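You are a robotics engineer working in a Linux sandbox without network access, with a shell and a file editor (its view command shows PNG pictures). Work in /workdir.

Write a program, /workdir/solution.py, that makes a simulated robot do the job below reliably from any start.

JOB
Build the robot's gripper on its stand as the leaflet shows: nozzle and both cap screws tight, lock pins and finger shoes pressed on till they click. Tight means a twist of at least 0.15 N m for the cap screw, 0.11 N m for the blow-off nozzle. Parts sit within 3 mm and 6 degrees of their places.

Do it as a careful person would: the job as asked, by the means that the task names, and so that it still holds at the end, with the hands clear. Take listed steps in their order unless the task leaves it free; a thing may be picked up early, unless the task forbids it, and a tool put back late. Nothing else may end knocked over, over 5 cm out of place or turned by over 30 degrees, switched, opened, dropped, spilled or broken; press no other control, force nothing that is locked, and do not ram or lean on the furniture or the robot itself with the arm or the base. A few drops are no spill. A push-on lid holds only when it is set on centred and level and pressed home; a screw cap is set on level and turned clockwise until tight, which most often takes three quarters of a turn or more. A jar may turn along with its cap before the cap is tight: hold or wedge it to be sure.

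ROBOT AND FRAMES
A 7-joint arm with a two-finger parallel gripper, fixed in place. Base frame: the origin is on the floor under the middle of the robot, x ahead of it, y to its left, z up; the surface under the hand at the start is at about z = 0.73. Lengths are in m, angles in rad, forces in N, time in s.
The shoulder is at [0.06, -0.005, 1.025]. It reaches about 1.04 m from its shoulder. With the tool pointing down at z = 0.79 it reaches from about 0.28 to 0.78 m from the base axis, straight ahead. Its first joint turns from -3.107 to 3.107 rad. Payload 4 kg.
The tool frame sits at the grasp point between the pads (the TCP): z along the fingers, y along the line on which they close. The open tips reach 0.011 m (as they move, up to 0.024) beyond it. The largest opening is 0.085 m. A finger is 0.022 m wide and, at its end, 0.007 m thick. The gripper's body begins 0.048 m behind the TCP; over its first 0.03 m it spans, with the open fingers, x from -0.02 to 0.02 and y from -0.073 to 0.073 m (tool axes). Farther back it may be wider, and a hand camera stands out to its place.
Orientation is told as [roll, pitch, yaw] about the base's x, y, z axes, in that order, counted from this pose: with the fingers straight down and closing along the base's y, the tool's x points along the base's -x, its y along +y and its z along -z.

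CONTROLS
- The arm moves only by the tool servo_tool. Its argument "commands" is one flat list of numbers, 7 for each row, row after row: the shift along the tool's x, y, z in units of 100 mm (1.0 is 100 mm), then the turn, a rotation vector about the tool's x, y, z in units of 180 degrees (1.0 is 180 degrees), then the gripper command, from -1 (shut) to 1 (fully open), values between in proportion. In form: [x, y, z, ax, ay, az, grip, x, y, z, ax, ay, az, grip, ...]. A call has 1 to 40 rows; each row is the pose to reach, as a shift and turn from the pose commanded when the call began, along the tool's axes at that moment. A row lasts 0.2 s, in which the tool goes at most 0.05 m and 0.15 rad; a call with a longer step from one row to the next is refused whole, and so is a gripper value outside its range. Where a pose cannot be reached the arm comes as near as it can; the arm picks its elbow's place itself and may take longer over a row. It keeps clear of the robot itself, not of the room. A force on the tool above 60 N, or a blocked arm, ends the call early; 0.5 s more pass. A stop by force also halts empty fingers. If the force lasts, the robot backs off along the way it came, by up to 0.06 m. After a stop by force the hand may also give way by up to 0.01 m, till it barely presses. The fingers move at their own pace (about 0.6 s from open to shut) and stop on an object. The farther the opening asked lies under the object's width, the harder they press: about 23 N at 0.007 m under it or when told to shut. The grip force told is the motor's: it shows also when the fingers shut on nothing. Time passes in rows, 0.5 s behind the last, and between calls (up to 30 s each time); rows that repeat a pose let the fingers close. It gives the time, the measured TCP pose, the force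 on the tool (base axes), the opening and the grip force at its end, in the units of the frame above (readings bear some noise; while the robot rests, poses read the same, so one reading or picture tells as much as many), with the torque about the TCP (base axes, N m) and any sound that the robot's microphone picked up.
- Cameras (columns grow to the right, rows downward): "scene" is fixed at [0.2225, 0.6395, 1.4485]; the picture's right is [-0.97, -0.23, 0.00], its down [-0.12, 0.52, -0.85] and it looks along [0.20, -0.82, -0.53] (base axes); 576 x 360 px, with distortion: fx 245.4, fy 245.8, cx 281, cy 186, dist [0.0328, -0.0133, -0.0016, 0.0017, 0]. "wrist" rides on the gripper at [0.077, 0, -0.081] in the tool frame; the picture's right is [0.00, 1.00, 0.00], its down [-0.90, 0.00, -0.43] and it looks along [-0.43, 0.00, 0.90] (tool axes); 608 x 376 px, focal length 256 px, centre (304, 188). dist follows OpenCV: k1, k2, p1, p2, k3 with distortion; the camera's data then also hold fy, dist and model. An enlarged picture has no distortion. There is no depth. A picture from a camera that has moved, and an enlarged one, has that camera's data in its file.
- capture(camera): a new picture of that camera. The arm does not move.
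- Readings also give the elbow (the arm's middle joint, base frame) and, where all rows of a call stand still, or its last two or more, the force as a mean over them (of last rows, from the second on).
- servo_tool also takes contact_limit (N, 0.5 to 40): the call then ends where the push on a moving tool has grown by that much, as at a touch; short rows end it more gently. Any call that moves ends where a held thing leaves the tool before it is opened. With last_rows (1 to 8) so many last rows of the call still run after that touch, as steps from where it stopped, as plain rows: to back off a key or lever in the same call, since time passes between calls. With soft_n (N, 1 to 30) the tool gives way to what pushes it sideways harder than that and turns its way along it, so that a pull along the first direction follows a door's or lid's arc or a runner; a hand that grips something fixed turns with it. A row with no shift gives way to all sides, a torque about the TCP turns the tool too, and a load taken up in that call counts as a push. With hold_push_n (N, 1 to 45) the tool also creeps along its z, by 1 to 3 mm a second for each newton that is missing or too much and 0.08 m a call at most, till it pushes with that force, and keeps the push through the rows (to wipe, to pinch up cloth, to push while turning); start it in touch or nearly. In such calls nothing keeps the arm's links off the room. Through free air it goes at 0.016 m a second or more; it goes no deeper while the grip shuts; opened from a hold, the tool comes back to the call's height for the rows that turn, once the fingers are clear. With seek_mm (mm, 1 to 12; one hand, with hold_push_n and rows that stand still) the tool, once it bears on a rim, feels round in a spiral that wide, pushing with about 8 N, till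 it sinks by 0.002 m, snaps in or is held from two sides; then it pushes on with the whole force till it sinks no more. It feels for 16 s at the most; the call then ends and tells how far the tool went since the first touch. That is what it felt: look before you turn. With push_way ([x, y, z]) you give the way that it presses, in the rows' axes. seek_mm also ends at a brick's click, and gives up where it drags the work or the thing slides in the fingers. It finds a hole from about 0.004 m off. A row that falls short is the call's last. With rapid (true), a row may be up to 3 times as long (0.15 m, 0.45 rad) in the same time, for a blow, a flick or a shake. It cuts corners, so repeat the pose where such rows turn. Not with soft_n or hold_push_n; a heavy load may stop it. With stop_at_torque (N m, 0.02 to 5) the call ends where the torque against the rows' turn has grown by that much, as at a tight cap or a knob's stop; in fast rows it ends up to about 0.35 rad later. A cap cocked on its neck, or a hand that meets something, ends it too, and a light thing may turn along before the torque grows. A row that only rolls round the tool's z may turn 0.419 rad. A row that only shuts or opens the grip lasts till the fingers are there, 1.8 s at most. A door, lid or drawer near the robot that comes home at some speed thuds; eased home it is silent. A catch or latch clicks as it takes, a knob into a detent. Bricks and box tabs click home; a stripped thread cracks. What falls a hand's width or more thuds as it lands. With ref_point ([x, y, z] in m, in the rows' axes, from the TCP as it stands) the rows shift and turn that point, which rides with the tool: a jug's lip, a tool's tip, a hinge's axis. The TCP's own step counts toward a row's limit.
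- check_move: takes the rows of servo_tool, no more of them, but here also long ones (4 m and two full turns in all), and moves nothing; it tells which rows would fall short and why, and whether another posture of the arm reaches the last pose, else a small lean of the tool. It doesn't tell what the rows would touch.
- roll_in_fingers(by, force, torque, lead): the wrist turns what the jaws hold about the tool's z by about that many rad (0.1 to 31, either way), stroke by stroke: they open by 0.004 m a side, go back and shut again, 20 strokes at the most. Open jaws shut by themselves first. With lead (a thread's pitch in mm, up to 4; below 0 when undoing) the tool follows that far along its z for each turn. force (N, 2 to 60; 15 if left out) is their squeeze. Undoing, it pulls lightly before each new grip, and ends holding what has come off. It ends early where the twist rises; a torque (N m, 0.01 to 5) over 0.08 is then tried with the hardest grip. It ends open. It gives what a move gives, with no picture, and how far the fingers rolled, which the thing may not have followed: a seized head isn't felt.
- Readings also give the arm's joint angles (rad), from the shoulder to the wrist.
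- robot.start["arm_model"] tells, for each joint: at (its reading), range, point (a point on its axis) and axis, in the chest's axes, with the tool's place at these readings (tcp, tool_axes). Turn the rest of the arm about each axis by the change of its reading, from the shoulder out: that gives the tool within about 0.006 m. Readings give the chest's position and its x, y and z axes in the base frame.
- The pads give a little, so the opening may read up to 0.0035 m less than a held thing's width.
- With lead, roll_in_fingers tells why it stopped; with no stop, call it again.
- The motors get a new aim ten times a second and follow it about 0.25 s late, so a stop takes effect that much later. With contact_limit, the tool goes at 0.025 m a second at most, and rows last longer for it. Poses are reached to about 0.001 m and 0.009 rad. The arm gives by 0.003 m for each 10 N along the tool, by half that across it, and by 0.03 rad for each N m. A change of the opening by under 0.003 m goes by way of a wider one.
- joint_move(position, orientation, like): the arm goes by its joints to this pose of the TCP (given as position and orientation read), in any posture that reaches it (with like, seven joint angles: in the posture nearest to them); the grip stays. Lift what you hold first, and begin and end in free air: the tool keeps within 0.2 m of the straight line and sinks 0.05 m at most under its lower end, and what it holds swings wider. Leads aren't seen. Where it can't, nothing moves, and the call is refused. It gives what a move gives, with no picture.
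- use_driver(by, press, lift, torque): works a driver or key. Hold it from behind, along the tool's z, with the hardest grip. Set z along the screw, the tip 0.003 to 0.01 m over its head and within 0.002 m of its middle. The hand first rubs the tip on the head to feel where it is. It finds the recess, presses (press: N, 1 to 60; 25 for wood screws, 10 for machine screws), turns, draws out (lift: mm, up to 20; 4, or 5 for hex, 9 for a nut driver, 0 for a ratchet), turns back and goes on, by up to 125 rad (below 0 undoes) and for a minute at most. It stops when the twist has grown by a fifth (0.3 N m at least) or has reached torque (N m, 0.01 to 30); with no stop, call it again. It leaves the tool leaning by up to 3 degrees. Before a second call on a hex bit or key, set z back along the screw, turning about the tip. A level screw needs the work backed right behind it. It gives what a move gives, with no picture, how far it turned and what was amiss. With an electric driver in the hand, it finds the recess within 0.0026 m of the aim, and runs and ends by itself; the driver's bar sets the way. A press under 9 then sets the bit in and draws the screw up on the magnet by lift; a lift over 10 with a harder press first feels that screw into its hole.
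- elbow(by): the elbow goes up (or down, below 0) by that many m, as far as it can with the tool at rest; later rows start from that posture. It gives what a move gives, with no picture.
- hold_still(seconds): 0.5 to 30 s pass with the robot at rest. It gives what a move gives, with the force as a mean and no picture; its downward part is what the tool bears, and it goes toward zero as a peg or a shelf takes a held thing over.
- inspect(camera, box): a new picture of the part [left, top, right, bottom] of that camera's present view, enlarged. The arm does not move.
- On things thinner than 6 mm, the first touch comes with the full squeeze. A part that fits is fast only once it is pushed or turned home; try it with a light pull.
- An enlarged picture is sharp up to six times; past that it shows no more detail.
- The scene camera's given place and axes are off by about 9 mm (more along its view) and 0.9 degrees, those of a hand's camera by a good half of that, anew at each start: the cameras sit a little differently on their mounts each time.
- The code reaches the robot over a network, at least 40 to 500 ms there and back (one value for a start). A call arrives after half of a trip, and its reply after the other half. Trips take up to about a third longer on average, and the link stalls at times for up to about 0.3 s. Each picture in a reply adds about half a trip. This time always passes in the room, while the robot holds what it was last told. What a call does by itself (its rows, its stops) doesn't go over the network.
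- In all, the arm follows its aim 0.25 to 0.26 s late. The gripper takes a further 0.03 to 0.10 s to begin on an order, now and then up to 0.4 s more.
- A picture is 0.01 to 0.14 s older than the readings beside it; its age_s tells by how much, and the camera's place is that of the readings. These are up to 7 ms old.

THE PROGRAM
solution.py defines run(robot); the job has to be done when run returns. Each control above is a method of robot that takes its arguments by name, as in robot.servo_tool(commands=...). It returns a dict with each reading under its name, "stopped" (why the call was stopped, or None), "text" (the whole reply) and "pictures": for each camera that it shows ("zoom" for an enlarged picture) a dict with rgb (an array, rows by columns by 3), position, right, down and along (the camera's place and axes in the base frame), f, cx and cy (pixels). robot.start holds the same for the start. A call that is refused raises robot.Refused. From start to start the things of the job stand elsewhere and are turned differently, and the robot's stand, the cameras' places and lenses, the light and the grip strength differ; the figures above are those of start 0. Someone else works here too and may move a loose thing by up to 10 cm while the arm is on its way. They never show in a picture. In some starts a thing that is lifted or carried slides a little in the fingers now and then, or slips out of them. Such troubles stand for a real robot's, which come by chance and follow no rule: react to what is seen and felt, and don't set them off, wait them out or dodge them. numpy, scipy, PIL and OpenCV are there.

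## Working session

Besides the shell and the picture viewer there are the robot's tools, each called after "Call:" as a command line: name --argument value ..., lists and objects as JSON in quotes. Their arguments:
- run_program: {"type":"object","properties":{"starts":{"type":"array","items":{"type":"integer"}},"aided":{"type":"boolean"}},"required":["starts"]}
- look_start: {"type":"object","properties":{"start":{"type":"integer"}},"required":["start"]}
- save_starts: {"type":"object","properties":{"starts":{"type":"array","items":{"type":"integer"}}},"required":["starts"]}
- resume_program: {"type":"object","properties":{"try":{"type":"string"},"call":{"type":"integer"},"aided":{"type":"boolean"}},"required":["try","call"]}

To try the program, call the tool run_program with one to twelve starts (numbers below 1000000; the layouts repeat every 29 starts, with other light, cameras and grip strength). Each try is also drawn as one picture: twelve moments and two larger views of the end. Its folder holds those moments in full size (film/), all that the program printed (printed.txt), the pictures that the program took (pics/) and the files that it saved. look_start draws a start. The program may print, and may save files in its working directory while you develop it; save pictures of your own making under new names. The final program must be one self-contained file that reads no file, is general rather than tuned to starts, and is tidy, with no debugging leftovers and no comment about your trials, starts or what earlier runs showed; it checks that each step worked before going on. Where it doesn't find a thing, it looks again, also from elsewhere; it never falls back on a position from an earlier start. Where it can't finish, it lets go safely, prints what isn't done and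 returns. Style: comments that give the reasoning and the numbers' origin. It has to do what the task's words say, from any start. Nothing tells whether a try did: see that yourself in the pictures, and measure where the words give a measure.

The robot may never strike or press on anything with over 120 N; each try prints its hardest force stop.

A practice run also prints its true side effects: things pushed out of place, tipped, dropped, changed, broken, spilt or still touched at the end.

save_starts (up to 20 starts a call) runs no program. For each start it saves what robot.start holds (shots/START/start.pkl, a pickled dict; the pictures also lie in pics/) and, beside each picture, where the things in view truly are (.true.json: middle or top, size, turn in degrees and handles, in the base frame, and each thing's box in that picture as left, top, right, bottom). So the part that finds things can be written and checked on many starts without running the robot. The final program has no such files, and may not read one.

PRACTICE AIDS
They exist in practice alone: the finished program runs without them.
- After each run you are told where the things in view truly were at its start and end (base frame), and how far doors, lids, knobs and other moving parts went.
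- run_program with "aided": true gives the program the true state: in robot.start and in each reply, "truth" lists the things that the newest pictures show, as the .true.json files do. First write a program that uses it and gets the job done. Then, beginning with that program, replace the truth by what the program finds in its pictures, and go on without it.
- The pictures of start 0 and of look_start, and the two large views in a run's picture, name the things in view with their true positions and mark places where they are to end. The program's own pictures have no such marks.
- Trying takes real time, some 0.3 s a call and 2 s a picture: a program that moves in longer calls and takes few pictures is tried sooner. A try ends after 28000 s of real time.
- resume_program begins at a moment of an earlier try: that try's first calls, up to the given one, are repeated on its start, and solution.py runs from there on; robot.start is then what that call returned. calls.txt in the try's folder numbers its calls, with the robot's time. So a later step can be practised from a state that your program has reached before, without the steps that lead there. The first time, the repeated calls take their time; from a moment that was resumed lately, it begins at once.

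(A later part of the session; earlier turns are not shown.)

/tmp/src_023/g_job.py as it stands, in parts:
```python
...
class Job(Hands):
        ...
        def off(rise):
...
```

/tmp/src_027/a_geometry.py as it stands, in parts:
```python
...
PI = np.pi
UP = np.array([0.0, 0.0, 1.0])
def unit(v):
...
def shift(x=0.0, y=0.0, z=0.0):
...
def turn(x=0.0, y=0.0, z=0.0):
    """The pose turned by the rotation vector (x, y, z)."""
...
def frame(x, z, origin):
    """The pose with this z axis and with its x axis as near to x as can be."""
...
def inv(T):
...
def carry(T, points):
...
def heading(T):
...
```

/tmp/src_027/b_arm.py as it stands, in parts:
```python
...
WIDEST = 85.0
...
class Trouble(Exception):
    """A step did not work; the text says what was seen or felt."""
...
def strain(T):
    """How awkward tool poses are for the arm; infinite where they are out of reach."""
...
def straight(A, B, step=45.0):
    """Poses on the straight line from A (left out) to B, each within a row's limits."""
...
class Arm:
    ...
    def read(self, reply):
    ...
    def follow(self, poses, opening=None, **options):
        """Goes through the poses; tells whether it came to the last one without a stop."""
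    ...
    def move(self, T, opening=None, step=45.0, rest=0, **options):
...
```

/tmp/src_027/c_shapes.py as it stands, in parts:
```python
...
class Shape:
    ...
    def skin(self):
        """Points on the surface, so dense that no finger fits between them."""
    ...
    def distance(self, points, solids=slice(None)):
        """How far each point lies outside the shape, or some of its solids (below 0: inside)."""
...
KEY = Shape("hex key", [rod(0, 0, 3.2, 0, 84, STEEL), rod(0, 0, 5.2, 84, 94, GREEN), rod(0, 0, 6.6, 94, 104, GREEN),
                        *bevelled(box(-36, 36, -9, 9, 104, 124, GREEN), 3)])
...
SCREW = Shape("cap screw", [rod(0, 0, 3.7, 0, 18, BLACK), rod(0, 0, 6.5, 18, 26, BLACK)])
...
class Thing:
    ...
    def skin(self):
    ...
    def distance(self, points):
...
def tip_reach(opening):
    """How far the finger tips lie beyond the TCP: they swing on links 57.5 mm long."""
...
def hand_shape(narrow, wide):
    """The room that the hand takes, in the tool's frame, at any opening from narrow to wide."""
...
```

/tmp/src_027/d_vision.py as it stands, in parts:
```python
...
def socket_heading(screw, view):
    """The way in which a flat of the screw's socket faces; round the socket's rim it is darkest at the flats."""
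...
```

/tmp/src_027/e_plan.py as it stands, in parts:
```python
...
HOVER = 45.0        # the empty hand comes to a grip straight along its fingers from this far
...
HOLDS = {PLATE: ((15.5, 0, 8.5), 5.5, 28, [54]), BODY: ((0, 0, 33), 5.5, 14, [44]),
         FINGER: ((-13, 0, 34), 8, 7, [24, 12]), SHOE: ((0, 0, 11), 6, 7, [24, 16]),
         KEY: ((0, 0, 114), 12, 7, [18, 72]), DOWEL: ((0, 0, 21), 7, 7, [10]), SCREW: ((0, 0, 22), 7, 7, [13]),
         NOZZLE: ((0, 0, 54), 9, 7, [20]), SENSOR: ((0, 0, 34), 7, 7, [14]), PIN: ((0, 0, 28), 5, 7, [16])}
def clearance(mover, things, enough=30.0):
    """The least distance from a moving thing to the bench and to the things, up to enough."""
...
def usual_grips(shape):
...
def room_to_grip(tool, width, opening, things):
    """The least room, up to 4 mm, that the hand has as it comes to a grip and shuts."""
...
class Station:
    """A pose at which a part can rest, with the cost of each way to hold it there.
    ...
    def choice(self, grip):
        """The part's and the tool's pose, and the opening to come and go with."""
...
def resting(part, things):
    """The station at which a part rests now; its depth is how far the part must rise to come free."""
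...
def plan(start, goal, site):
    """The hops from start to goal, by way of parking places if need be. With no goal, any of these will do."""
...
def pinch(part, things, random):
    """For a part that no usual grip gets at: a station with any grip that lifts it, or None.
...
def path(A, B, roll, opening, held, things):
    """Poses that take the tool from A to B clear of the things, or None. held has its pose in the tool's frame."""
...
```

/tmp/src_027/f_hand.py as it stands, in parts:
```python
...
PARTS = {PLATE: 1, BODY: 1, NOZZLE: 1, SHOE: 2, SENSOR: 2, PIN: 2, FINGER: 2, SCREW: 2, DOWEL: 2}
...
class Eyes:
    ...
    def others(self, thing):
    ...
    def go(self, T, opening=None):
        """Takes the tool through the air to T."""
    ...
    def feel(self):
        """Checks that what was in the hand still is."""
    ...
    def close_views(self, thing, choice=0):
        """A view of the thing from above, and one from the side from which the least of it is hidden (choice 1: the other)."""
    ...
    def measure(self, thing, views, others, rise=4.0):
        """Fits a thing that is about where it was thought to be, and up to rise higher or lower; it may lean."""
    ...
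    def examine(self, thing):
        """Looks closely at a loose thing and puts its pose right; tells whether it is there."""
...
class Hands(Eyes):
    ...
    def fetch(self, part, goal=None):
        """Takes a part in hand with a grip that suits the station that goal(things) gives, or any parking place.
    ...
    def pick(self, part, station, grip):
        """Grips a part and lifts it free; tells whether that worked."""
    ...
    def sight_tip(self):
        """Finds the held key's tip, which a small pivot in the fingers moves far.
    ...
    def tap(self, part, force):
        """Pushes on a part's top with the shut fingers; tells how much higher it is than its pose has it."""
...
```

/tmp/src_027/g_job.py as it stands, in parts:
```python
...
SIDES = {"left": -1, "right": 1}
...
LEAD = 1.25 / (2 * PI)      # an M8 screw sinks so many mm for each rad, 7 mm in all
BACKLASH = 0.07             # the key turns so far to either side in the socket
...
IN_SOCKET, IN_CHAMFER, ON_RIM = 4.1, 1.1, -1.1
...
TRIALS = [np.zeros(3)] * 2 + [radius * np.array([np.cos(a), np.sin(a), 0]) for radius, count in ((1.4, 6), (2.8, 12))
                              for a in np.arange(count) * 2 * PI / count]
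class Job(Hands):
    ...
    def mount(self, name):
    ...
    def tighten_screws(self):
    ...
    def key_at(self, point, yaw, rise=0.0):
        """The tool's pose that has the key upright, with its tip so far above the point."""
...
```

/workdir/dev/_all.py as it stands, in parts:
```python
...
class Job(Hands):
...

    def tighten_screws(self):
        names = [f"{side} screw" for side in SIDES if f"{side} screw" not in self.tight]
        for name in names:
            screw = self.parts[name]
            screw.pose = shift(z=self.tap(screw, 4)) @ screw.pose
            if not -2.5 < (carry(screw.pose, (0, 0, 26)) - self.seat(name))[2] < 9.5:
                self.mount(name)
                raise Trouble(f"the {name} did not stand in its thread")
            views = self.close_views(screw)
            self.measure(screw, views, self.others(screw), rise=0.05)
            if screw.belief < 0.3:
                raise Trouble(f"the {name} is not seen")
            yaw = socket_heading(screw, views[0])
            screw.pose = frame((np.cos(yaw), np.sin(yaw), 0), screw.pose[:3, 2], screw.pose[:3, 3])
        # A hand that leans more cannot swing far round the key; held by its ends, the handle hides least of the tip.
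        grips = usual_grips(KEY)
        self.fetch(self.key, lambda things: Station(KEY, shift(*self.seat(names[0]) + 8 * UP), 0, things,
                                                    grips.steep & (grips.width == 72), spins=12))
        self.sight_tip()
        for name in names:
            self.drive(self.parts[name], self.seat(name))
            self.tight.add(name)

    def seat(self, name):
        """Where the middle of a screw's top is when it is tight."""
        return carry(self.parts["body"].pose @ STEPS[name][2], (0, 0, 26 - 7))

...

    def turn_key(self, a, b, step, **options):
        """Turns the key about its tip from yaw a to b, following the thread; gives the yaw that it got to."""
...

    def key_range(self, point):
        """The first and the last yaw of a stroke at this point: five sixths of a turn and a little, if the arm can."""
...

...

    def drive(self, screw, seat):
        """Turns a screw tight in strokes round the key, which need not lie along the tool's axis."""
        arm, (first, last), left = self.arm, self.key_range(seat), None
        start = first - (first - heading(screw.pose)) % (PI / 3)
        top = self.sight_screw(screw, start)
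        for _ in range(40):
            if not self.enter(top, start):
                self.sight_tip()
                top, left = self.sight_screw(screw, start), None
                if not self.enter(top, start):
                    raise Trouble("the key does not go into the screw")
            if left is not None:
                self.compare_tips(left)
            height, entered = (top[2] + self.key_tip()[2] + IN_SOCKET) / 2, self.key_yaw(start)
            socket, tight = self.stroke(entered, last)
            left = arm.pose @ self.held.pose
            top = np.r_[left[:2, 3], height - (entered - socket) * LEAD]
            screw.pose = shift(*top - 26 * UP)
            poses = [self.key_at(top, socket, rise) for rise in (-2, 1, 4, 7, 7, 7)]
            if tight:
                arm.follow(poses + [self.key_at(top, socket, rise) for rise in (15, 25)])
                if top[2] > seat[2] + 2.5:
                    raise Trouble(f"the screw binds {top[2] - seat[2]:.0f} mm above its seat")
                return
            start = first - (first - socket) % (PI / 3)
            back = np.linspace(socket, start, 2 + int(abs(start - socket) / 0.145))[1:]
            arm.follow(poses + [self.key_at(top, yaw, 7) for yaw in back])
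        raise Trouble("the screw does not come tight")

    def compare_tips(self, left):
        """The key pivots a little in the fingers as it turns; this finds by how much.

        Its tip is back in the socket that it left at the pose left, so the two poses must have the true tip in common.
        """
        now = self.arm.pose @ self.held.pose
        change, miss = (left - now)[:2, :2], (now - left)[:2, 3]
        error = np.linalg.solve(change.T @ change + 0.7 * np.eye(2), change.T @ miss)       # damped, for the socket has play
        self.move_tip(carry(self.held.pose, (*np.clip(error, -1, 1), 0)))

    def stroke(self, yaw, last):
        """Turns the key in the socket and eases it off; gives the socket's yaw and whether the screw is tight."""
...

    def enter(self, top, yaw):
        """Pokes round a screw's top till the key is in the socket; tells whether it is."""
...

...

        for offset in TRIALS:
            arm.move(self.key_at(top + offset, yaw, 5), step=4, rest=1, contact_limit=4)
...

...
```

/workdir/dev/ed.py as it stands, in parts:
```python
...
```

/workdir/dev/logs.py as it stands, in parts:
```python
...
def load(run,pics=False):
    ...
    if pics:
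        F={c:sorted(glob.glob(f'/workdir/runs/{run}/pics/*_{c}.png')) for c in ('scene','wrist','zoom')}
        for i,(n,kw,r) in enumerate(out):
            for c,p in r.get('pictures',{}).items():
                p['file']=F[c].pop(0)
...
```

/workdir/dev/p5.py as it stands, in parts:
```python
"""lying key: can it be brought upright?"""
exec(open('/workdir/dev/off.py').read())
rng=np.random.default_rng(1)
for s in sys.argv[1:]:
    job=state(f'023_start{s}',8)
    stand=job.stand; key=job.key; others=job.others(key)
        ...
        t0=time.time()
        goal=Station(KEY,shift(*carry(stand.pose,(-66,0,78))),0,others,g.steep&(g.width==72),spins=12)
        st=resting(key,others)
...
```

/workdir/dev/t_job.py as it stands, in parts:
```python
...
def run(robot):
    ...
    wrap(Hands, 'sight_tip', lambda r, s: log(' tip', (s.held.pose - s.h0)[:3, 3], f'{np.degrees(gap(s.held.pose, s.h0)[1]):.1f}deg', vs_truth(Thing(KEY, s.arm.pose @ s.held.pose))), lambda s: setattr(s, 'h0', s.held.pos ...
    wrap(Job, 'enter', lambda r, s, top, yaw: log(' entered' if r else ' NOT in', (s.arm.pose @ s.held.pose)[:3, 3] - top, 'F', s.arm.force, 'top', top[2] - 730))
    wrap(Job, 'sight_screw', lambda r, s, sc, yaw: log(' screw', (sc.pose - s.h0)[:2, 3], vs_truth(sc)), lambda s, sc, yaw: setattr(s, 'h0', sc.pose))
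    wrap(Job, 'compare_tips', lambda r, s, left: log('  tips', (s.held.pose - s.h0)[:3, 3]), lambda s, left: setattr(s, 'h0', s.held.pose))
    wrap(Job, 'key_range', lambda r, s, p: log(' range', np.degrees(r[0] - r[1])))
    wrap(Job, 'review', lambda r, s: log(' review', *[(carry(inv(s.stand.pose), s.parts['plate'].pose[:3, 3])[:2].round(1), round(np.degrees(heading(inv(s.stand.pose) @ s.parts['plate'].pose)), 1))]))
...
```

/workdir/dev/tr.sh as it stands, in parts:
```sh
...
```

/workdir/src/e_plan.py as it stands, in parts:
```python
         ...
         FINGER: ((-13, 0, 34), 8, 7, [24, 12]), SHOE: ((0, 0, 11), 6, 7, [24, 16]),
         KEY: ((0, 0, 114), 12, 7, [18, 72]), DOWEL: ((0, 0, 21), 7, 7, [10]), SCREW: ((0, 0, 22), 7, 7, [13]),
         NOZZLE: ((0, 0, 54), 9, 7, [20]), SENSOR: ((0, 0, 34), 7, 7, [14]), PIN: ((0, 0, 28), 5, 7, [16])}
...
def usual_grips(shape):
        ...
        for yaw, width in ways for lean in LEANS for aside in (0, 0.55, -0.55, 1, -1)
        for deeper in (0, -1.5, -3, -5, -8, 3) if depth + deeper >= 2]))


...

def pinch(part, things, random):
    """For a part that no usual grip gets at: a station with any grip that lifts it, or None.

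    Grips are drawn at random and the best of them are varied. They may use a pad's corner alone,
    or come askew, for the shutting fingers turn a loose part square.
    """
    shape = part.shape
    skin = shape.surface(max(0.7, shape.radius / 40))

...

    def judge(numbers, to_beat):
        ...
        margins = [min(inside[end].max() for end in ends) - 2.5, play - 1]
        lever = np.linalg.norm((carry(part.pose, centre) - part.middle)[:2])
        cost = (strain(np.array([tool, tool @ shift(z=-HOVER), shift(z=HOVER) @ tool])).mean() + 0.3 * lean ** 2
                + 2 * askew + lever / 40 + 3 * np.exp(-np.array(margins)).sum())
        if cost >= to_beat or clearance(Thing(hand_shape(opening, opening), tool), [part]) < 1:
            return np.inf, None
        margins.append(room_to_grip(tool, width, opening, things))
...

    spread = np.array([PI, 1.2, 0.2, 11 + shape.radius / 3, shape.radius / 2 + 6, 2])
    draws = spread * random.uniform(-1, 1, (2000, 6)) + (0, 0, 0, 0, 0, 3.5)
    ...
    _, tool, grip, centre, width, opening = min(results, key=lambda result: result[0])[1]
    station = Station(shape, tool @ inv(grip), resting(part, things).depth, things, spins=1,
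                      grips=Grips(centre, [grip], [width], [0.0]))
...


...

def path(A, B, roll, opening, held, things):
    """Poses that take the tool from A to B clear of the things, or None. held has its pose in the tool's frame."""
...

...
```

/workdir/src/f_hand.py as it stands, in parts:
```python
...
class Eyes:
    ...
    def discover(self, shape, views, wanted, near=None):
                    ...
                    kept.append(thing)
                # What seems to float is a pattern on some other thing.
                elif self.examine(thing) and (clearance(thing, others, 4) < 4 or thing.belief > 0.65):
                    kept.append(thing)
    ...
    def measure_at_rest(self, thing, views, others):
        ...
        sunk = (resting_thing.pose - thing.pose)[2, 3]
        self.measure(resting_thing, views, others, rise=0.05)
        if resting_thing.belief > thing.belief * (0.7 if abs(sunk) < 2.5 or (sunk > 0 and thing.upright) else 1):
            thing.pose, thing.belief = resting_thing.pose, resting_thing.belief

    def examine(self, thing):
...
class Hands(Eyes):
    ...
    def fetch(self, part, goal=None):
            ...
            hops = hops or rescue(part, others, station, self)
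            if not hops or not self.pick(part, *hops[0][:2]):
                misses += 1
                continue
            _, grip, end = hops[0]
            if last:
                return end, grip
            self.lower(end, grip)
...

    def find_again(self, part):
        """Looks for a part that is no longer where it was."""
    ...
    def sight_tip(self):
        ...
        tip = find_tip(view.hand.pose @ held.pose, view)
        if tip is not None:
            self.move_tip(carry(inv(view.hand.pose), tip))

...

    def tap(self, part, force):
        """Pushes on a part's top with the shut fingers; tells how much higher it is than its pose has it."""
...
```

```bash
cd /workdir; cat > dev/pic.py <<'EOF'
"""pic.py out run:call run:call ... -> montage of the pictures of these calls"""
import sys; sys.path.insert(0,'/workdir/dev')
from logs import *
import cv2
ims=[]; C={}
for a in sys.argv[2:]:
    run,k=a.split(':'); L=C.get(run) or load(run,'names'); C[run]=L
    for p in L[int(k)][2].get('pictures',{}).values():
        im=cv2.imread(p['file']); s=min(400/im.shape[1],330/im.shape[0]); im=cv2.resize(im,None,fx=s,fy=s,interpolation=cv2.INTER_AREA if s<1 else cv2.INTER_CUBIC)
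        c=np.zeros((330,400,3),np.uint8); c[:im.shape[0],:im.shape[1]]=im; cv2.putText(c,a.split('start')[-1],(4,16),0,0.55,(0,255,255),1); ims.append(c)
n=min(len(ims),3 if len(ims)!=4 else 2); ims+=[ims[0]*0]*(-len(ims)%n)
cv2.imwrite(sys.argv[1],np.vstack([np.hstack(ims[i:i+n]) for i in range(0,len(ims),n)]))
EOF
python3 dev/pic.py /tmp/a.png 027_start34:427 027_start34:495 027_start43:548 027_start57:856 027_start53:715 027_start32:260
```

```text
(no output)
```

View /tmp/a.png

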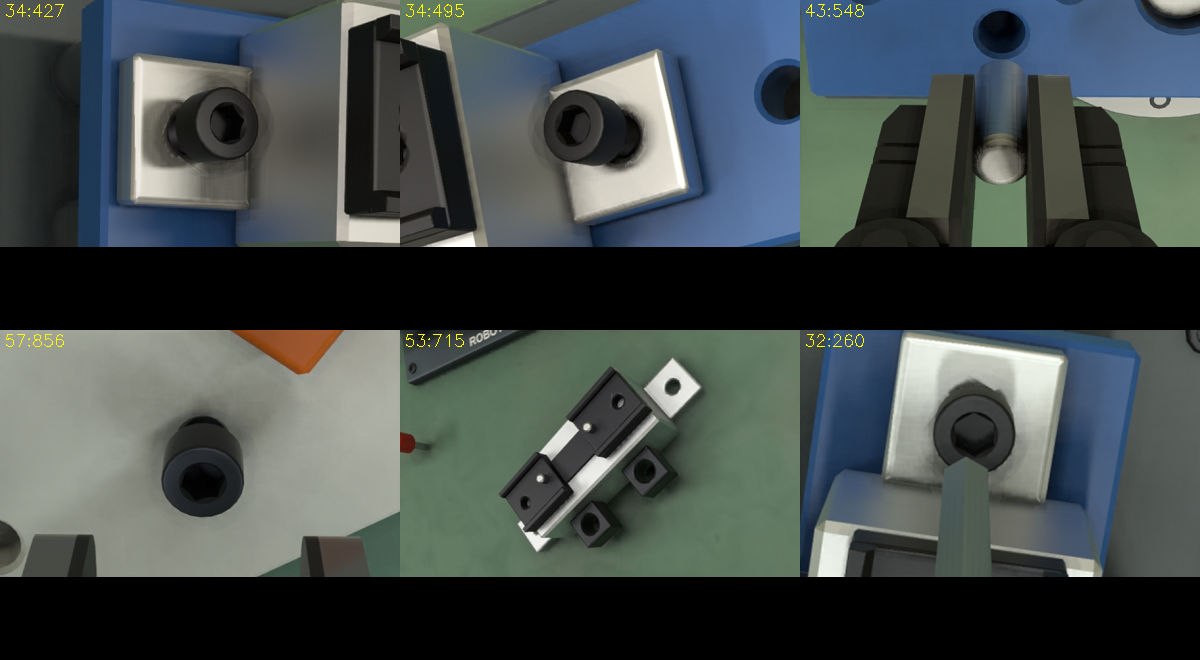

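```bash
cd /workdir; ls runs/027_start34/pics | sort | sed -n '1p;100p;$p'; sed -i "s#F={c:sorted(glob.glob(f'/workdir/runs/{run}/pics/\*_{c}.png'))#F={c:sorted(glob.glob(f'/workdir/runs/{run}/pics/*_{c}.png'),key=lambda f:int(f.split('/')[-1].split('_')[0]))#" dev/logs.py; grep -n "F=" dev/logs.py; python3 dev/pic.py /tmp/a.png 027_start34:427 027_start34:495 027_start43:548 027_start57:856 027_start53:715 027_start32:260
```

```text
000_scene.json
1133_zoom.png
997_zoom.png
9:        F={c:sorted(glob.glob(f'/workdir/runs/{run}/pics/*_{c}.png'),key=lambda f:int(f.split('/')[-1].split('_')[0])) for c in ('scene','wrist','zoom')}
```

View /tmp/a.png

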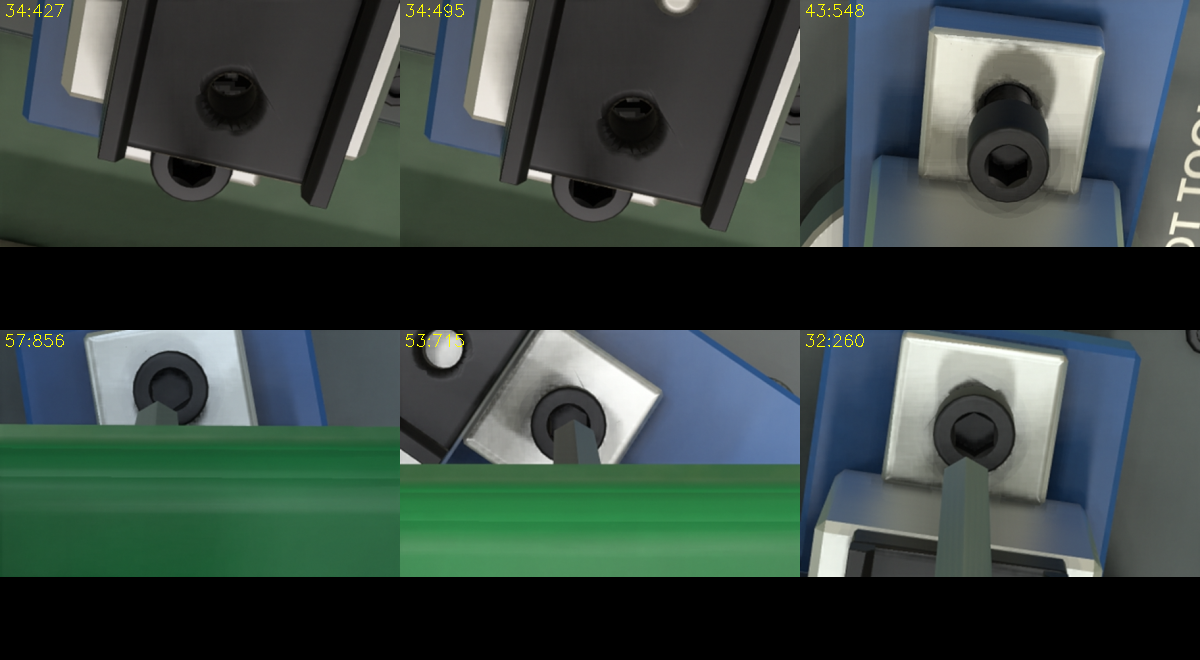

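```bash
cd /workdir; python3 - <<'EOF'
exec(open('/workdir/dev/ed.py').read())
sub(E,'KEY: ((0, 0, 114), 12, 7, [18, 72])','KEY: ((0, 0, 114), 18, 7, [18, 72])')
sub(E,'for deeper in (0, -1.5, -3, -5, -8, 3) if','for deeper in (0, -1.5, -3, -5, -8, -11, -14, 3) if')
cut(G,'    def tighten_screws(self):','    def seat(self','''    def tighten_screws(self):
        names = [f"{side} screw" for side in SIDES if f"{side} screw" not in self.tight]
        for name in names:
            screw, seat = self.parts[name], self.seat(name)
            screw.pose = shift(*seat[:2], screw.pose[2, 3])
            screw.pose = shift(z=self.tap(screw, 4)) @ screw.pose
            if not -2.5 < screw.pose[2, 3] + 26 - seat[2] < 9.5:
                self.mount(name)
                raise Trouble(f"the {name} did not stand in its thread")
            views = self.close_views(screw)
            self.measure(screw, views, self.others(screw), rise=0.05)
            if screw.belief < 0.3:
                raise Trouble(f"the {name} is not seen")
            yaw = socket_heading(screw, views[0])
            screw.pose = frame((np.cos(yaw), np.sin(yaw), 0), screw.pose[:3, 2], screw.pose[:3, 3])
        # The hand may lean a little, in the way that has the camera look down along the key; so it can swing
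        # farthest, too. Held by its ends, the handle hides least of the tip.
        grips = usual_grips(KEY)
        allowed = grips.steep & (grips.poses[:, 2, 0] > -0.01) & (grips.width == 72)
        self.fetch(self.key, lambda things: Station(KEY, shift(*self.seat(names[0]) + 8 * UP), 0, things, allowed, spins=12))
        self.sight_tip()
        for name in names:
            self.drive(self.parts[name], self.seat(name))
            self.tight.add(name)

''')
cut(G,'    def turn_key(self','    def key_range','''    def turn_key(self, centre, a, b, step, **options):
        """Turns the key from yaw a to b, following the thread, with centre its tip's place at yaw 0; gives the yaw reached."""
        arm = self.arm
        poses = [self.key_at(centre, yaw, yaw * LEAD) for yaw in np.linspace(a, b, 2 + int(abs(a - b) / step))]
        arm.follow(straight(arm.aim, poses[1]) + poses[2:], **options)
        self.feel()
        return self.key_yaw((a + b) / 2)

''')
cut(G,'    def drive(self','    def enter(self','''    def drive(self, screw, seat):
        """Turns a screw tight in strokes round the key, which need not lie along the tool's axis.

        All strokes begin at about the same yaw, so the place where the key last went in is the best aim.
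        """
        arm, (first, last) = self.arm, self.key_range(seat)
        start = first - (first - heading(screw.pose)) % (PI / 3)
        top = seen = self.sight_screw(screw, start)
        for _ in range(40):
            if np.linalg.norm((top - seen)[:2]) > 3.5 or not self.enter(top, start, TRIALS[:8]):
                self.sight_tip()
                if carry(self.held.pose, HOLDS[KEY][0])[2] > tip_reach(72) - 5:
                    raise Trouble("the key has slid to the finger tips")
                top = seen = self.sight_screw(screw, start)
                if not self.enter(top, start, TRIALS):
                    raise Trouble("the key does not go into the screw")
            tip, entered = self.key_tip(), self.key_yaw(start)
            socket, tight = self.stroke(tip - entered * LEAD * UP, entered, last)
            top = np.r_[tip[:2], (top[2] + tip[2] + IN_SOCKET) / 2 - (entered - socket) * LEAD]
            screw.pose = shift(*seen[:2], top[2] - 26)
            poses = [self.key_at(top, socket, rise) for rise in (-2, 1, 4, 7, 7, 7)]
            if tight:
                arm.follow(poses + [self.key_at(top, socket, rise) for rise in (15, 25)])
                if top[2] > seat[2] + 2.5:
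                    raise Trouble(f"the screw binds {top[2] - seat[2]:.0f} mm above its seat")
                return
            start = first - (first - socket) % (PI / 3)
            back = np.linspace(socket, start, 2 + int(abs(start - socket) / 0.145))[1:]
            arm.follow(poses + [self.key_at(top, yaw, 7) for yaw in back])
        raise Trouble("the screw does not come tight")

    def stroke(self, centre, yaw, last):
        """Turns the key in the socket and eases it off; gives the socket's yaw and whether the screw is tight."""
        arm, tight = self.arm, False
        # A fast stroke runs on after its stop, so that only feels for the seat. From there a slow one
        # goes on to 0.24 N m, which leaves a margin over the 0.15 asked for.
        yaw = self.turn_key(centre, yaw, last, 0.142, stop_at_torque=0.12)
        if "torque" in arm.stopped:
            eased = self.turn_key(centre, yaw, yaw + BACKLASH, 0.1)
            yaw = self.turn_key(centre, eased, max(yaw - 0.65, last - 0.3), 0.02, stop_at_torque=0.24)
            tight = "torque" in arm.stopped
        return self.turn_key(centre, yaw, yaw + BACKLASH, 0.1), tight

''')
sub(G,'def enter(self, top, yaw):','def enter(self, top, yaw, offsets):')
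sub(G,'for offset in TRIALS:','for offset in offsets:')
sub(T,"lambda r, s, top, yaw: log(' entered'","lambda r, s, top, yaw, o: log(' entered'")
cut(T,"    wrap(Job, 'compare_tips'","    wrap(Job, 'key_range'","")
cut(F,'''        if tip is not None:
            self.move_tip''','    def tap(self','''        if tip is not None:         # the key has pivoted about its handle
            tip = carry(inv(view.hand.pose), tip)
            held.pose = frame(held.pose[:3, 0], carry(held.pose, HOLDS[KEY][0]) - tip, tip)

''')
EOF
sed -i 's/g.steep&(g.width==72)/g.steep\&(g.poses[:,2,0]>-0.01)\&(g.width==72)/' dev/p5.py; sed -i "s/023_start/027_start/" dev/p5.py; timeout 500 python3 dev/p5.py 32 53 | sed 's/ c[0-9./]* / /g; s/ o[0-9/]* / /g'; bash dev/tr.sh 027_start57 "== 0" 150 | sed -n '1,/== 6/p' | head -90
```

```text
32 r 510 handle dir -46 grips 62 w72 62 35/52 w72 at[ 7. -4.]>15/15 w72 at[ -0. -18.] 0.6s
32 r 414 handle dir -10 grips 28 w72 28 35/52 w72 at[ 7. -4.]>15/15 w72 at[ -0. -18.] 0.5s
32 r 510 handle dir 57 grips 68 w72 68 42/45 w72 at[ 7. -4.]>15/15 w72 at[ -0. -18.] 0.6s
32 r 414 handle dir 93 grips 71 w72 71 42/45 w72 at[ 7. -4.]>15/15 w72 at[ -0. -18.] 0.6s
32 r 510 handle dir 160 grips 13 w72 13 3/3 w72 at[ 0. -4.]>42/45 w72 at[ 7. -4.]>15/15 w72 at[ -0. -18.] 0.9s
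32 r 414 handle dir -165 grips 13 w72 13 3/3 w72 at[ 0. -4.]>42/45 w72 at[ 7. -4.]>15/15 w72 at[ -0. -18.] 0.9s
32 r 510 handle dir -97 grips 75 w72 75 42/45 w72 at[ 7. -4.]>15/15 w72 at[ -0. -18.] 0.6s
53 r 500 handle dir -68 grips 71 w72 71 42/45 w72 at[ 7. -4.]>30/30 w72 at[  0. -18.] 0.5s
53 r 496 handle dir -70 grips 72 w72 72 29/58 w72 at[ 7. -4.]>30/30 w72 at[  0. -18.] 0.8s
53 r 500 handle dir 34 grips 48 w72 48 29/58 w72 at[ 7. -4.]>30/30 w72 at[  0. -18.] 0.5s
53 r 496 handle dir 33 grips 48 w72 48 29/58 w72 at[ 7. -4.]>30/30 w72 at[  0. -18.] 0.5s
53 r 500 handle dir 137 grips 62 w72 62 42/45 w72 at[ 7. -4.]>30/30 w72 at[  0. -18.] 0.5s
53 r 496 handle dir 136 grips 62 w72 62 42/45 w72 at[ 7. -4.]>30/30 w72 at[  0. -18.] 0.5s
53 r 500 handle dir -120 grips 68 w72 68 42/45 w72 at[ 7. -4.]>30/30 w72 at[  0. -18.] 0.5s
[0 0s] == 0 finding the things
[61 107s] leaflet [ -2. 251. 130.] b0.68 cam [2.1 0.4 0.5] bias [ 0. 0.9 -0.3]
[65 126s] measure hex key [230. 133. 66.] b0.64 err [0.2 0.8 0.2] dyaw -0.0 tilt 0/0
[65 126s] measure hex key [230. 133. 62.] b0.49 err [ 0.6 1.3 -4. ] dyaw -0.0 tilt 0/0
[113 210s] measure hex key [231. 133. 68.] b0.61 err [-0.1 0.4 1.6] dyaw 0.0 tilt 0/0
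[113 210s] measure hex key [230. 133. 62.] b0.48 err [ 0.5 1.1 -4. ] dyaw 0.0 tilt 0/0
[113 210s] !! TROUBLE <run_path>.Trouble: the hex key is not to be seen
[115 215s] == 0 finding the things
[175 315s] leaflet [ -2. 251. 130.] b0.58 cam [2. 0.1 1.1] bias [-0. 1.1 -0. ]
[179 352s] measure lock pin [-341. 9. 26.] b0.89 err [0.1 1.5 0.2] tilt 0/1
[179 352s] measure lock pin [-341. 9. 18.] b0.43 err [ 0.1 1.4 -8.5] tilt 0/1
[185 363s] measure lock pin [-138. 70. 27.] b0.82 err [0.5 0.8 0.6] tilt 2/4
[185 363s] measure lock pin [-138. 71. 18.] b0.30 err [ 1.6 0.5 -8.4] tilt 0/4
[189 401s] measure cap screw [130. -17. 6.] b0.68 err [0.2 1.4 0.9] tilt 82/80
[189 401s] measure cap screw [130. -17. 6.] b0.68 err [0.2 1.5 0.7] tilt 81/80
[189 401s] == 1 clearing the stand
[193 413s] measure cap screw [ 48. -32. 23.] b0.92 err [-0.2 0.8 0.2] tilt 0/0
[193 413s] measure cap screw [ 48. -32. 23.] b0.93 err [-0.2 0.9 0. ] tilt 1/0
[193 413s] plan 1/0 w13 o25/25 c0.1/0.0 at[-0. -7.]
[201 430s] pick True width 12.8
[203 434s] hold [0. 0. 0.] 0.0deg err [-0. 1.2 0.1] tilt 0/1
[206 440s] . cl7 | row 9: touch
[207 442s] press 5 None z 16.9 F [-1.7 -0.6 5. ]
[207 442s] lowered [ 0.1 0.3 -5.1] F [-1.7 -0.6 5. ]
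[213 454s] measure cap screw [130. -17. 5.] b0.70 err [0.4 1.4 0.2] tilt 81/80
[213 454s] measure cap screw [130. -17. 6.] b0.66 err [0.2 1.2 0.7] tilt 81/80
[213 454s] plan NONE
[213 454s] plan 45/45 w13 o25/25 c1.9/1.7 at[ 7. -2.]
[213 454s] rescue 0/0 w26 o38/38 c0.0/0.1 at[-3. -5.]
[222 491s] pick False width 38.2
[226 499s] measure cap screw [131. -21. 7.] b0.10 err [2.3 2.8 2.3] tilt 85/80
[226 499s] measure cap screw [133. -23. 6.] b0.65 err [-0.1 0.5 1.1] tilt 81/80
[226 499s] plan NONE
[226 499s] plan 45/45 w13 o19/25 c2.4/1.7 at[ 7. -2.]
[226 499s] rescue 1/1 w26 o40/38 c0.0/0.1 at[-3. -5.]
[235 533s] pick False width 40.4
[239 541s] measure cap screw [133. -23. 6.] b0.00 err [6.7 2.7 1.1] tilt 78/80
[239 541s] measure cap screw [134. -23. 6.] b0.00 err [7.7 1.5 1.3] tilt 79/80
[239 541s] measure cap screw [134. -30. 5.] b0.64 err [-0.1 1.1 0.5] tilt 79/80
[239 541s] measure cap screw [134. -30. 6.] b0.61 err [-0.3 0.9 1. ] tilt 80/80
[239 541s] plan 18/72 w13 o25/25 c1.3/2.2 at[ 0. -2.]
[239 541s] rescue 0/0 w26 o39/38 c0.0/0.0 at[-3. -5.]
[248 579s] pick False width 39.1
[254 592s] measure cap screw [134. -34. 7.] b0.50 err [2.1 0.9 1.8] tilt 78/80
[254 592s] measure cap screw [134. -36. 6.] b0.64 err [0.3 1.2 1.4] tilt 79/80
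[254 592s] plan NONE
[254 592s] plan 17/72 w13 o25/25 c1.2/2.2 at[ 0. -2.]
[254 592s] rescue 1/1 w26 o39/38 c0.0/0.2 at[-4. -5.]
[264 634s] pick False width 39.4
[264 634s] !! TROUBLE <run_path>.Trouble: the cap screw could not be taken up
[266 638s] == 1 clearing the stand
[266 638s] == 2 mounting the plate
[270 645s] measure adapter plate [ 257. -179. 6.] b0.78 err [ 0.8 2. -1. ] dyaw 0.1 tilt 0/0
[270 645s] measure adapter plate [ 257. -180. 7.] b0.79 err [0.6 1.9 0. ] dyaw 0.1 tilt 0/0
[270 645s] plan 0/0 w54 o66/66 c0.1/0.2 at[ 0. -4.]
[278 661s] pick True width 54.1
[280 666s] hold [0. 0. 0.] 0.0deg err [0.1 1.4 0. ] dyaw 0.0 tilt 0/0
[283 674s] . cl7 | row 13: touch
[283 674s] lowered [ 0.1 -0.7 -0.1] F [ 0.7 0.2 -3. ]
[289 684s] measure adapter plate [17. 0. 46.] b0.81 err [ 0.5 1.3 -1.2] dyaw 0.1 tilt 0/0
[289 684s] sits adapter plate True
[289 684s] == 3 mounting the left dowel
[293 692s] measure dowel [-397. -69. 12.] b0.70 err [ 0.2 1.4 -1.1] tilt 0/0
[293 692s] measure dowel [-397. -69. 13.] b0.67 err [ 0.3 1.1 -0. ] tilt 0/0
[293 692s] plan 0/0 w10 o22/22 c0.0/0.0 at[ 0. -7.]
[301 707s] pick True width 9.9
[303 712s] hold [0. 0. 0.] 0.0deg err [ 0.2 0.9 -0.6] tilt 0/0
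[307 720s] lowered [ 0.2 0.4 -0.3] F [-1.7 0.9 4.3]
[315 734s] measure dowel [-38. -11. 57.] b0.74 err [ 0.6 1.2 -0.3] tilt 0/0
[315 734s] sits dowel True
[315 734s] == 4 mounting the right dowel
[319 740s] measure dowel [ 0. 46. 21.] b0.84 err [-0.3 1.3 -1.7] tilt 0/0
[319 740s] measure dowel [-2. 47. 23.] b0.82 err [-0.2 3.6 -0. ] tilt 10/0
[319 740s] plan 12/8 w10 o22/22 c1.4/0.0 at[-7. -6.]
[327 785s] pick True width 9.5
[329 789s] hold [0. 0. 0.] 0.0deg err [ 0.2 0.7 -0.1] tilt 0/2
[332 795s] . cl7 | row 10: touch
[333 797s] press 5 None z 43.4 F [-1.2 -0.4 5.3]
[333 797s] lowered [-0. -0.1 -0.6] F [-1.2 -0.4 5.3]
[339 806s] measure dowel [ 39. -10. 56.] b0.77 err [-0.2 0.7 -1. ] tilt 0/0
[339 806s] sits dowel True
[339 806s] == 5 mounting the body
[343 814s] measure gripper body [ 12. 118. 26.] b0.77 err [ 1. 1. -1.] dyaw 0.4 tilt 0/0
[343 814s] measure gripper body [ 13. 118. 27.] b0.75 err [0.9 0.6 0. ] dyaw 0.4 tilt 0/0
[343 814s] plan NONE
[343 814s] plan 0/0 w44 o56/56 c0.0/0.3 at[ 0. -6.]
[343 814s] rescue 16/16 w70 o79/82 c0.0/0.4 at[ 1. -6.]
[351 847s] pick True width 70.2
[353 853s] hold [0. 0. 0.] 0.0deg err [0.2 2. 6.2] dyaw 0.5 tilt 0/15
[354 855s] . cl5 | row 3: touch
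```

```bash
cd /workdir; python3 dev/e1.py 027_start57 214 226 screw | cut -c1-170; bash dev/tr.sh 027_start54 "== 1" 150 | head -12;  python3 dev/pic.py /tmp/a.png 027_start57:211 027_start57:213 027_start57:215 027_start57:216 027_start57:224 027_start54:$(grep -a "measure cap" runs/027_start54/trace.txt | sed -n '3s/\[\([0-9]*\) .*/\1/p') 027_start54:$(( $(grep -a "measure cap" runs/027_start54/trace.txt | sed -n '3s/\[\([0-9]*\) .*/\1/p') - 2 ))
```

```text
214 14 t478 696.6 -190.3 800.4 | 0 0 84 F 0 0 0 w38.2  | screw 698 -185 735 y46 t80 | screw 657 119 760 y126 t0
215 inspect
216 2 cont6 t480 697.0 -191.0 780.0 | 0 0 84 F 0 0 -1 w38.2  | screw 698 -185 735 y46 t80 | screw 657 119 760 y126 t0
217 3 cont6 t481 696.6 -190.4 775.2 | 0 0 84 F 0 0 -1 w38.2  | screw 698 -185 735 y46 t80 | screw 657 119 760 y126 t0
218 3 cont6 t482 698.1 -191.9 777.2 | 0 0 84 F 0 0 0 w38.2  | screw 698 -185 735 y46 t80 | screw 657 119 760 y126 t0
219 10 cont6 t485 698.5 -191.3 757.4 | 0 0 84 F 0 0 0 w38.2  | screw 698 -185 735 y46 t80 | screw 657 119 760 y126 t0
220 1 t486 700.1 -193.2 763.9 | -1 0 84 F 0 -1 8 w10.0  | screw 693 -187 736 y60 t88 | screw 657 119 760 y126 t0
221 1 t488 698.9 -191.8 759.5 | 0 0 84 F 0 0 0 w38.2  | screw 692 -187 735 y66 t80 | screw 657 119 760 y126 t0
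222 4 cont15 t491 698.0 -191.3 805.1 | 0 0 84 F 1 0 -1 w38.2  | screw 692 -187 735 y66 t80 | screw 657 119 760 y126 t0
223 21 t496 649.8 -170.6 824.5 | 0 17 164 F 0 1 0 w85.2  | screw 692 -187 735 y66 t80 | screw 657 119 760 y126 t0
224 inspect
225 11 t499 637.5 -180.5 818.6 | -30 8 120 F 0 -1 0 w85.2  | screw 692 -187 735 y66 t80 | screw 657 119 760 y126 t0
226 inspect
[69 145s] == 1 clearing the stand
[73 154s] measure cap screw [-59. -6. 5.] b0.68 err [-5.4 4.4 -9.7] tilt 0/80
[73 154s] measure cap screw [-59. -6. 23.] b0.25 err [-5.2 4.4 8. ] tilt 0/80
[73 154s] plan NONE
[73 154s] rescue NONE
[77 190s] measure cap screw [-59. -7. 6.] b0.66 err [-5.7 4.7 -9.3] tilt 0/80
[77 190s] measure cap screw [-59. -7. 23.] b0.23 err [-6.1 5.1 8. ] tilt 0/80
[77 190s] plan NONE
[77 190s] rescue NONE
[81 225s] measure cap screw [-59. -7. 5.] b0.68 err [-5.7 4.7 -9.9] tilt 0/80
[81 225s] measure cap screw [-59. -7. 23.] b0.20 err [-5.8 4.6 8. ] tilt 0/80
[81 225s] rescue NONE
```

View /tmp/a.png

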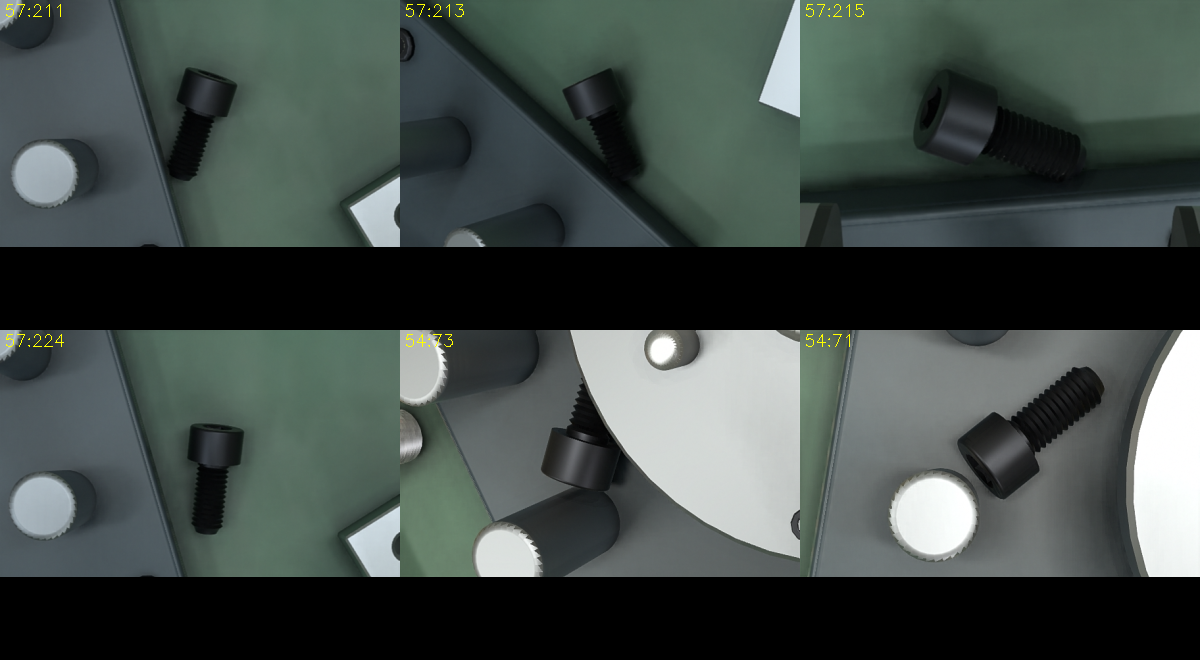

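```bash
cd /workdir; python3 - <<'EOF'
exec(open('/workdir/dev/ed.py').read())
sub(F,'''        self.measure(resting_thing, views, others, rise=0.05)
        if resting_thing.belief > thing.belief * (0.7 if abs(sunk) < 2.5 or (sunk > 0 and thing.upright) else 1):
''','''        self.measure(resting_thing, views, others, rise=0.05)
        impossible = sunk > 4 and min(t.distance(thing.skin()).min() for t in others) < -3
        if impossible or resting_thing.belief > thing.belief * (0.7 if abs(sunk) < 2.5 or (sunk > 0 and thing.upright) else 1):
''')
sub(F,'''                # What seems to float is a pattern on some other thing.
                elif self.examine(thing) and (clearance(thing, others, 4) < 4 or thing.belief > 0.65):''','''                # A part that seems to float is a pattern on some other thing.
                elif self.examine(thing) and (shape not in PARTS or clearance(thing, others, 4) < 4 or thing.belief > 0.65):''')
EOF
cat > dev/q5.py <<'EOF'
exec(open('/workdir/dev/off.py').read())
run='027_start54'; L=logs.load(run,'names'); job=state(run,1)
part=min((t for t in job.loose if t.shape is SCREW),key=lambda t:np.linalg.norm(carry(inv(job.stand.pose),t.middle)[:2]-(-59,-6)))
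print(carry(inv(job.stand.pose),part.middle),part.belief)
V=views_of(L,job,[71,73]); job.close_views=lambda t,c=0:V
print(job.examine(part),part.belief,carry(inv(job.stand.pose),part.middle),(inv(job.stand.pose)@part.pose)[:3,2:].T)
o=job.others(part)
print([(t.shape.name,carry(inv(job.stand.pose),t.middle).round()) for t in o if np.linalg.norm((t.middle-part.middle)[:2])<130])
t0=time.time(); print(hops_text(plan(resting(part,o),None,job)),time.time()-t0)
for k in range(2):
    t0=time.time(); s=pinch(part,o,job.random); print(s and (s.grips.width,s.openings,(inv(job.stand.pose)@s.choice(0)[1])[:3].round(2)),time.time()-t0)
pickle.dump(part.pose,open('/tmp/pocket.pkl','wb'))
EOF
python3 dev/q5.py; grep -a "discover cap" runs/027_start54/trace.txt | head -3;  grep -a "measure cap" runs/027_start54/trace.txt | head -3
```

```text
[-59.02  -6.56   5.34] 0.6712578116344101
True 0.8626311103445579 [-53.36  -0.48  16.04] [[ -0.66  -0.73   0.18]
 [-44.83   9.06  13.73]]
[('stand', array([15.,  0., 25.])), ('nozzle', array([-174.,   38.,   59.])), ('jaw sensor', array([-42., -89.,  22.])), ('jaw sensor', array([-108.,   15.,   22.])), ('lock pin', array([-5., 95., 18.]))]
NONE 22.27518391609192
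None 11.609524726867676
None 10.170232772827148
[69 145s cpu52]  discover cap screw [144. -35.  13.] b0.90 [-59.  -7.   5.] b0.67
[69 145s cpu51]  measure cap screw [-59.  -7.   5.] b0.67 err [-5.6  4.7 -9.7] tilt 0/80
[69 145s cpu52]  measure cap screw [-58.  -8.  23.] b0.29 err [-6.6  3.2  8. ] tilt 9/80
[73 154s cpu55]  measure cap screw [-59.  -6.   5.] b0.68 err [-5.4  4.4 -9.7] tilt 0/80
```

```bash
cd /workdir; python3 - <<'EOF'
exec(open('/workdir/dev/ed.py').read())
sub(E,'''def pinch(part, things, random):
    """For a part that no usual grip gets at: a station with any grip that lifts it, or None.

    Grips are drawn at random and the best of them are varied. They may use a pad's corner alone,
    or come askew, for the shutting fingers turn a loose part square.
    """
''','''def cheapest(judge, centre, spread, random):
    """Draws numbers at random and varies the best; gives the cheapest result that has some margin, or None.

    judge(numbers, a cost to beat) gives the cost and the result, whose first item is its margin in mm.
    """
    results = []
    draws = centre + np.array(spread) * random.uniform(-1, 1, (2000, len(spread)))
    for cost, numbers in sorted(((judge(n, 20)[0], n) for n in draws), key=lambda draw: draw[0])[:8]:
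        for share in np.geomspace(0.2, 0.01, 160):
            trial = numbers + share * np.array(spread) * random.normal(size=len(spread)) * (random.random(len(spread)) < 0.5)
            cost, numbers = min((cost, numbers), (judge(trial, cost)[0], trial), key=lambda draw: draw[0])
        results.append(judge(numbers, np.inf))
    results = sorted((result for result in results if result[1] and result[1][0] > 0.3), key=lambda result: result[0])
    return results[0][1][1:] if results else None


def pinch(part, things, random):
    """For a part that no usual grip gets at: a station with any grip that lifts it, or None.

    The grip may use a pad's corner alone, or come askew, for the shutting fingers turn a loose part square.
    """
''')
cut(E,'    spread = np.array([PI, 1.2, 0.2','    station = Station(shape, tool @ inv(grip)','''    found = cheapest(judge, (0, 0, 0, 0, 0, 3.5), (PI, 1.2, 0.3, 11 + shape.radius / 3, shape.radius / 2 + 6, 2.5), random)
    if not found:
        return None
    tool, grip, centre, width, opening = found
''')
sub(E,'''        lever = np.linalg.norm((carry(part.pose, centre) - part.middle)[:2])
        cost = (strain(np.array([tool, tool @ shift(z=-HOVER), shift(z=HOVER) @ tool])).mean() + 0.3 * lean ** 2
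                + 2 * askew + lever / 40 + 3 * np.exp(-np.array(margins)).sum())
''','''        lever = np.linalg.norm((carry(part.pose, centre) - part.middle)[:2])
        by_its_ends = shape.spins and abs(across[2]) > 0.7          # a rod is apt to spring out of such a grip
        cost = (strain(np.array([tool, tool @ shift(z=-HOVER), shift(z=HOVER) @ tool])).mean() + 0.3 * lean ** 2
                + 2 * askew + 2 * by_its_ends + lever / 40 + 3 * np.exp(-np.array(margins)).sum())
''')
sub(E,'def path(A, B,','''def sweep(part, things, random):
    """A level stroke of one finger that pushes a part towards free space: the tool's two poses and the opening, or None."""
    floor = part.skin()[:, 2].min()

    def judge(numbers, to_beat):
        yaw, lean, course, aside, length, opening = numbers
        way, opening = turn(z=course)[:3, 0], round(float(np.clip(opening, 0, WIDEST)))
        point = np.r_[(part.middle + aside * np.cross(UP, way))[:2], floor + 3 + 11 * abs(np.sin(lean))]
        tool = shift(*point) @ turn(z=yaw) @ turn(y=PI + lean) @ shift(0, -opening / 2 - 5, -tip_reach(opening))
        poses = [shift(*way * s) @ tool for s in np.linspace(-part.shape.radius - 14, length, 8)]
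        beside = Thing(part.shape, shift(*way * (length + 12) + 2 * UP) @ part.pose).middle
        # What the part lies on does not hem it in, so the room is measured a little above it.
        hemmed = max(0, 25 - min(t.distance(beside[None] + 20 * UP)[0] for t in things))
        cost = strain(np.array([poses[0], poses[-1]])).mean() + lean ** 2 + (aside / 4) ** 2 + hemmed / 5 + length / 100
        if cost >= to_beat or length < 5:
            return np.inf, None
        room = room_to_grip(poses[0], opening, opening, [part, *things])
        for T in poses[1:]:
            room = clearance(Thing(hand_shape(opening, opening), T), things, room) if room > -3 else room
        return cost + 3 * np.exp(-room / 2) - min(room, 0), (room, poses[0], poses[-1], opening)

    return cheapest(judge, (0, 0, 0, 0, 25, 45), (PI, 0.6, PI, 6, 20, 40), random)


def path(A, B,''')
sub(F,'''            if not hops or not self.pick(part, *hops[0][:2]):
                misses += 1
                continue
''','''            if not hops or not self.pick(part, *hops[0][:2]):
                misses += 1
                if not hops or misses == 3:
                    self.nudge(part)
                continue
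''')
sub(F,'''    def find_again(self, part):''','''    def nudge(self, part):
        """Pushes a part that cannot be gripped where it is to some other place."""
        arm, stroke = self.arm, sweep(part, self.others(part), self.random)
        if stroke:
            start, end, opening = stroke
            self.go(start @ shift(z=-HOVER), opening)
            if arm.move(start, step=4, contact_limit=4):
                arm.move(end, step=2, contact_limit=4)
                arm.move(shift(*3 * unit((start - end)[:3, 3])) @ arm.aim)
            arm.move(arm.aim @ shift(z=-HOVER), step=8, contact_limit=10)

    def find_again(self, part):''')
EOF
cat >> dev/q5.py <<'EOF'
S=inv(job.stand.pose)
for k in range(4):
    t0=time.time(); s=sweep(part,o,job.random)
    if s:
        f=lambda T:carry(S@T,(0,s[2]/2+5,tip_reach(s[2]))).round(1)
        print('finger',f(s[0]),f(s[1]),'open',s[2],'closing dir',(S@s[0])[:3,1].round(2),'z',(S@s[0])[:3,2].round(2),'room',min(clearance(Thing(hand_shape(s[2],s[2]),T),o) for T in straight(s[0],s[1],2)),time.time()-t0)
    else: print(None,time.time()-t0)
EOF
sed -i 's/^t0=time.time(); print(hops_text(plan.*//; s/^for k in range(2):/for k in range(1):/' dev/q5.py; python3 dev/q5.py
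```

```text
[-59.02  -6.56   5.34] 0.6712578116344101
True 0.8626311103445579 [-53.36  -0.48  16.04] [[ -0.66  -0.73   0.18]
 [-44.83   9.06  13.73]]
[('stand', array([15.,  0., 25.])), ('nozzle', array([-174.,   38.,   59.])), ('jaw sensor', array([-42., -89.,  22.])), ('jaw sensor', array([-108.,   15.,   22.])), ('lock pin', array([-5., 95., 18.]))]
None 10.591734886169434
None 26.027251958847046
None 26.692926168441772
None 26.58264923095703
None 24.975038528442383
```

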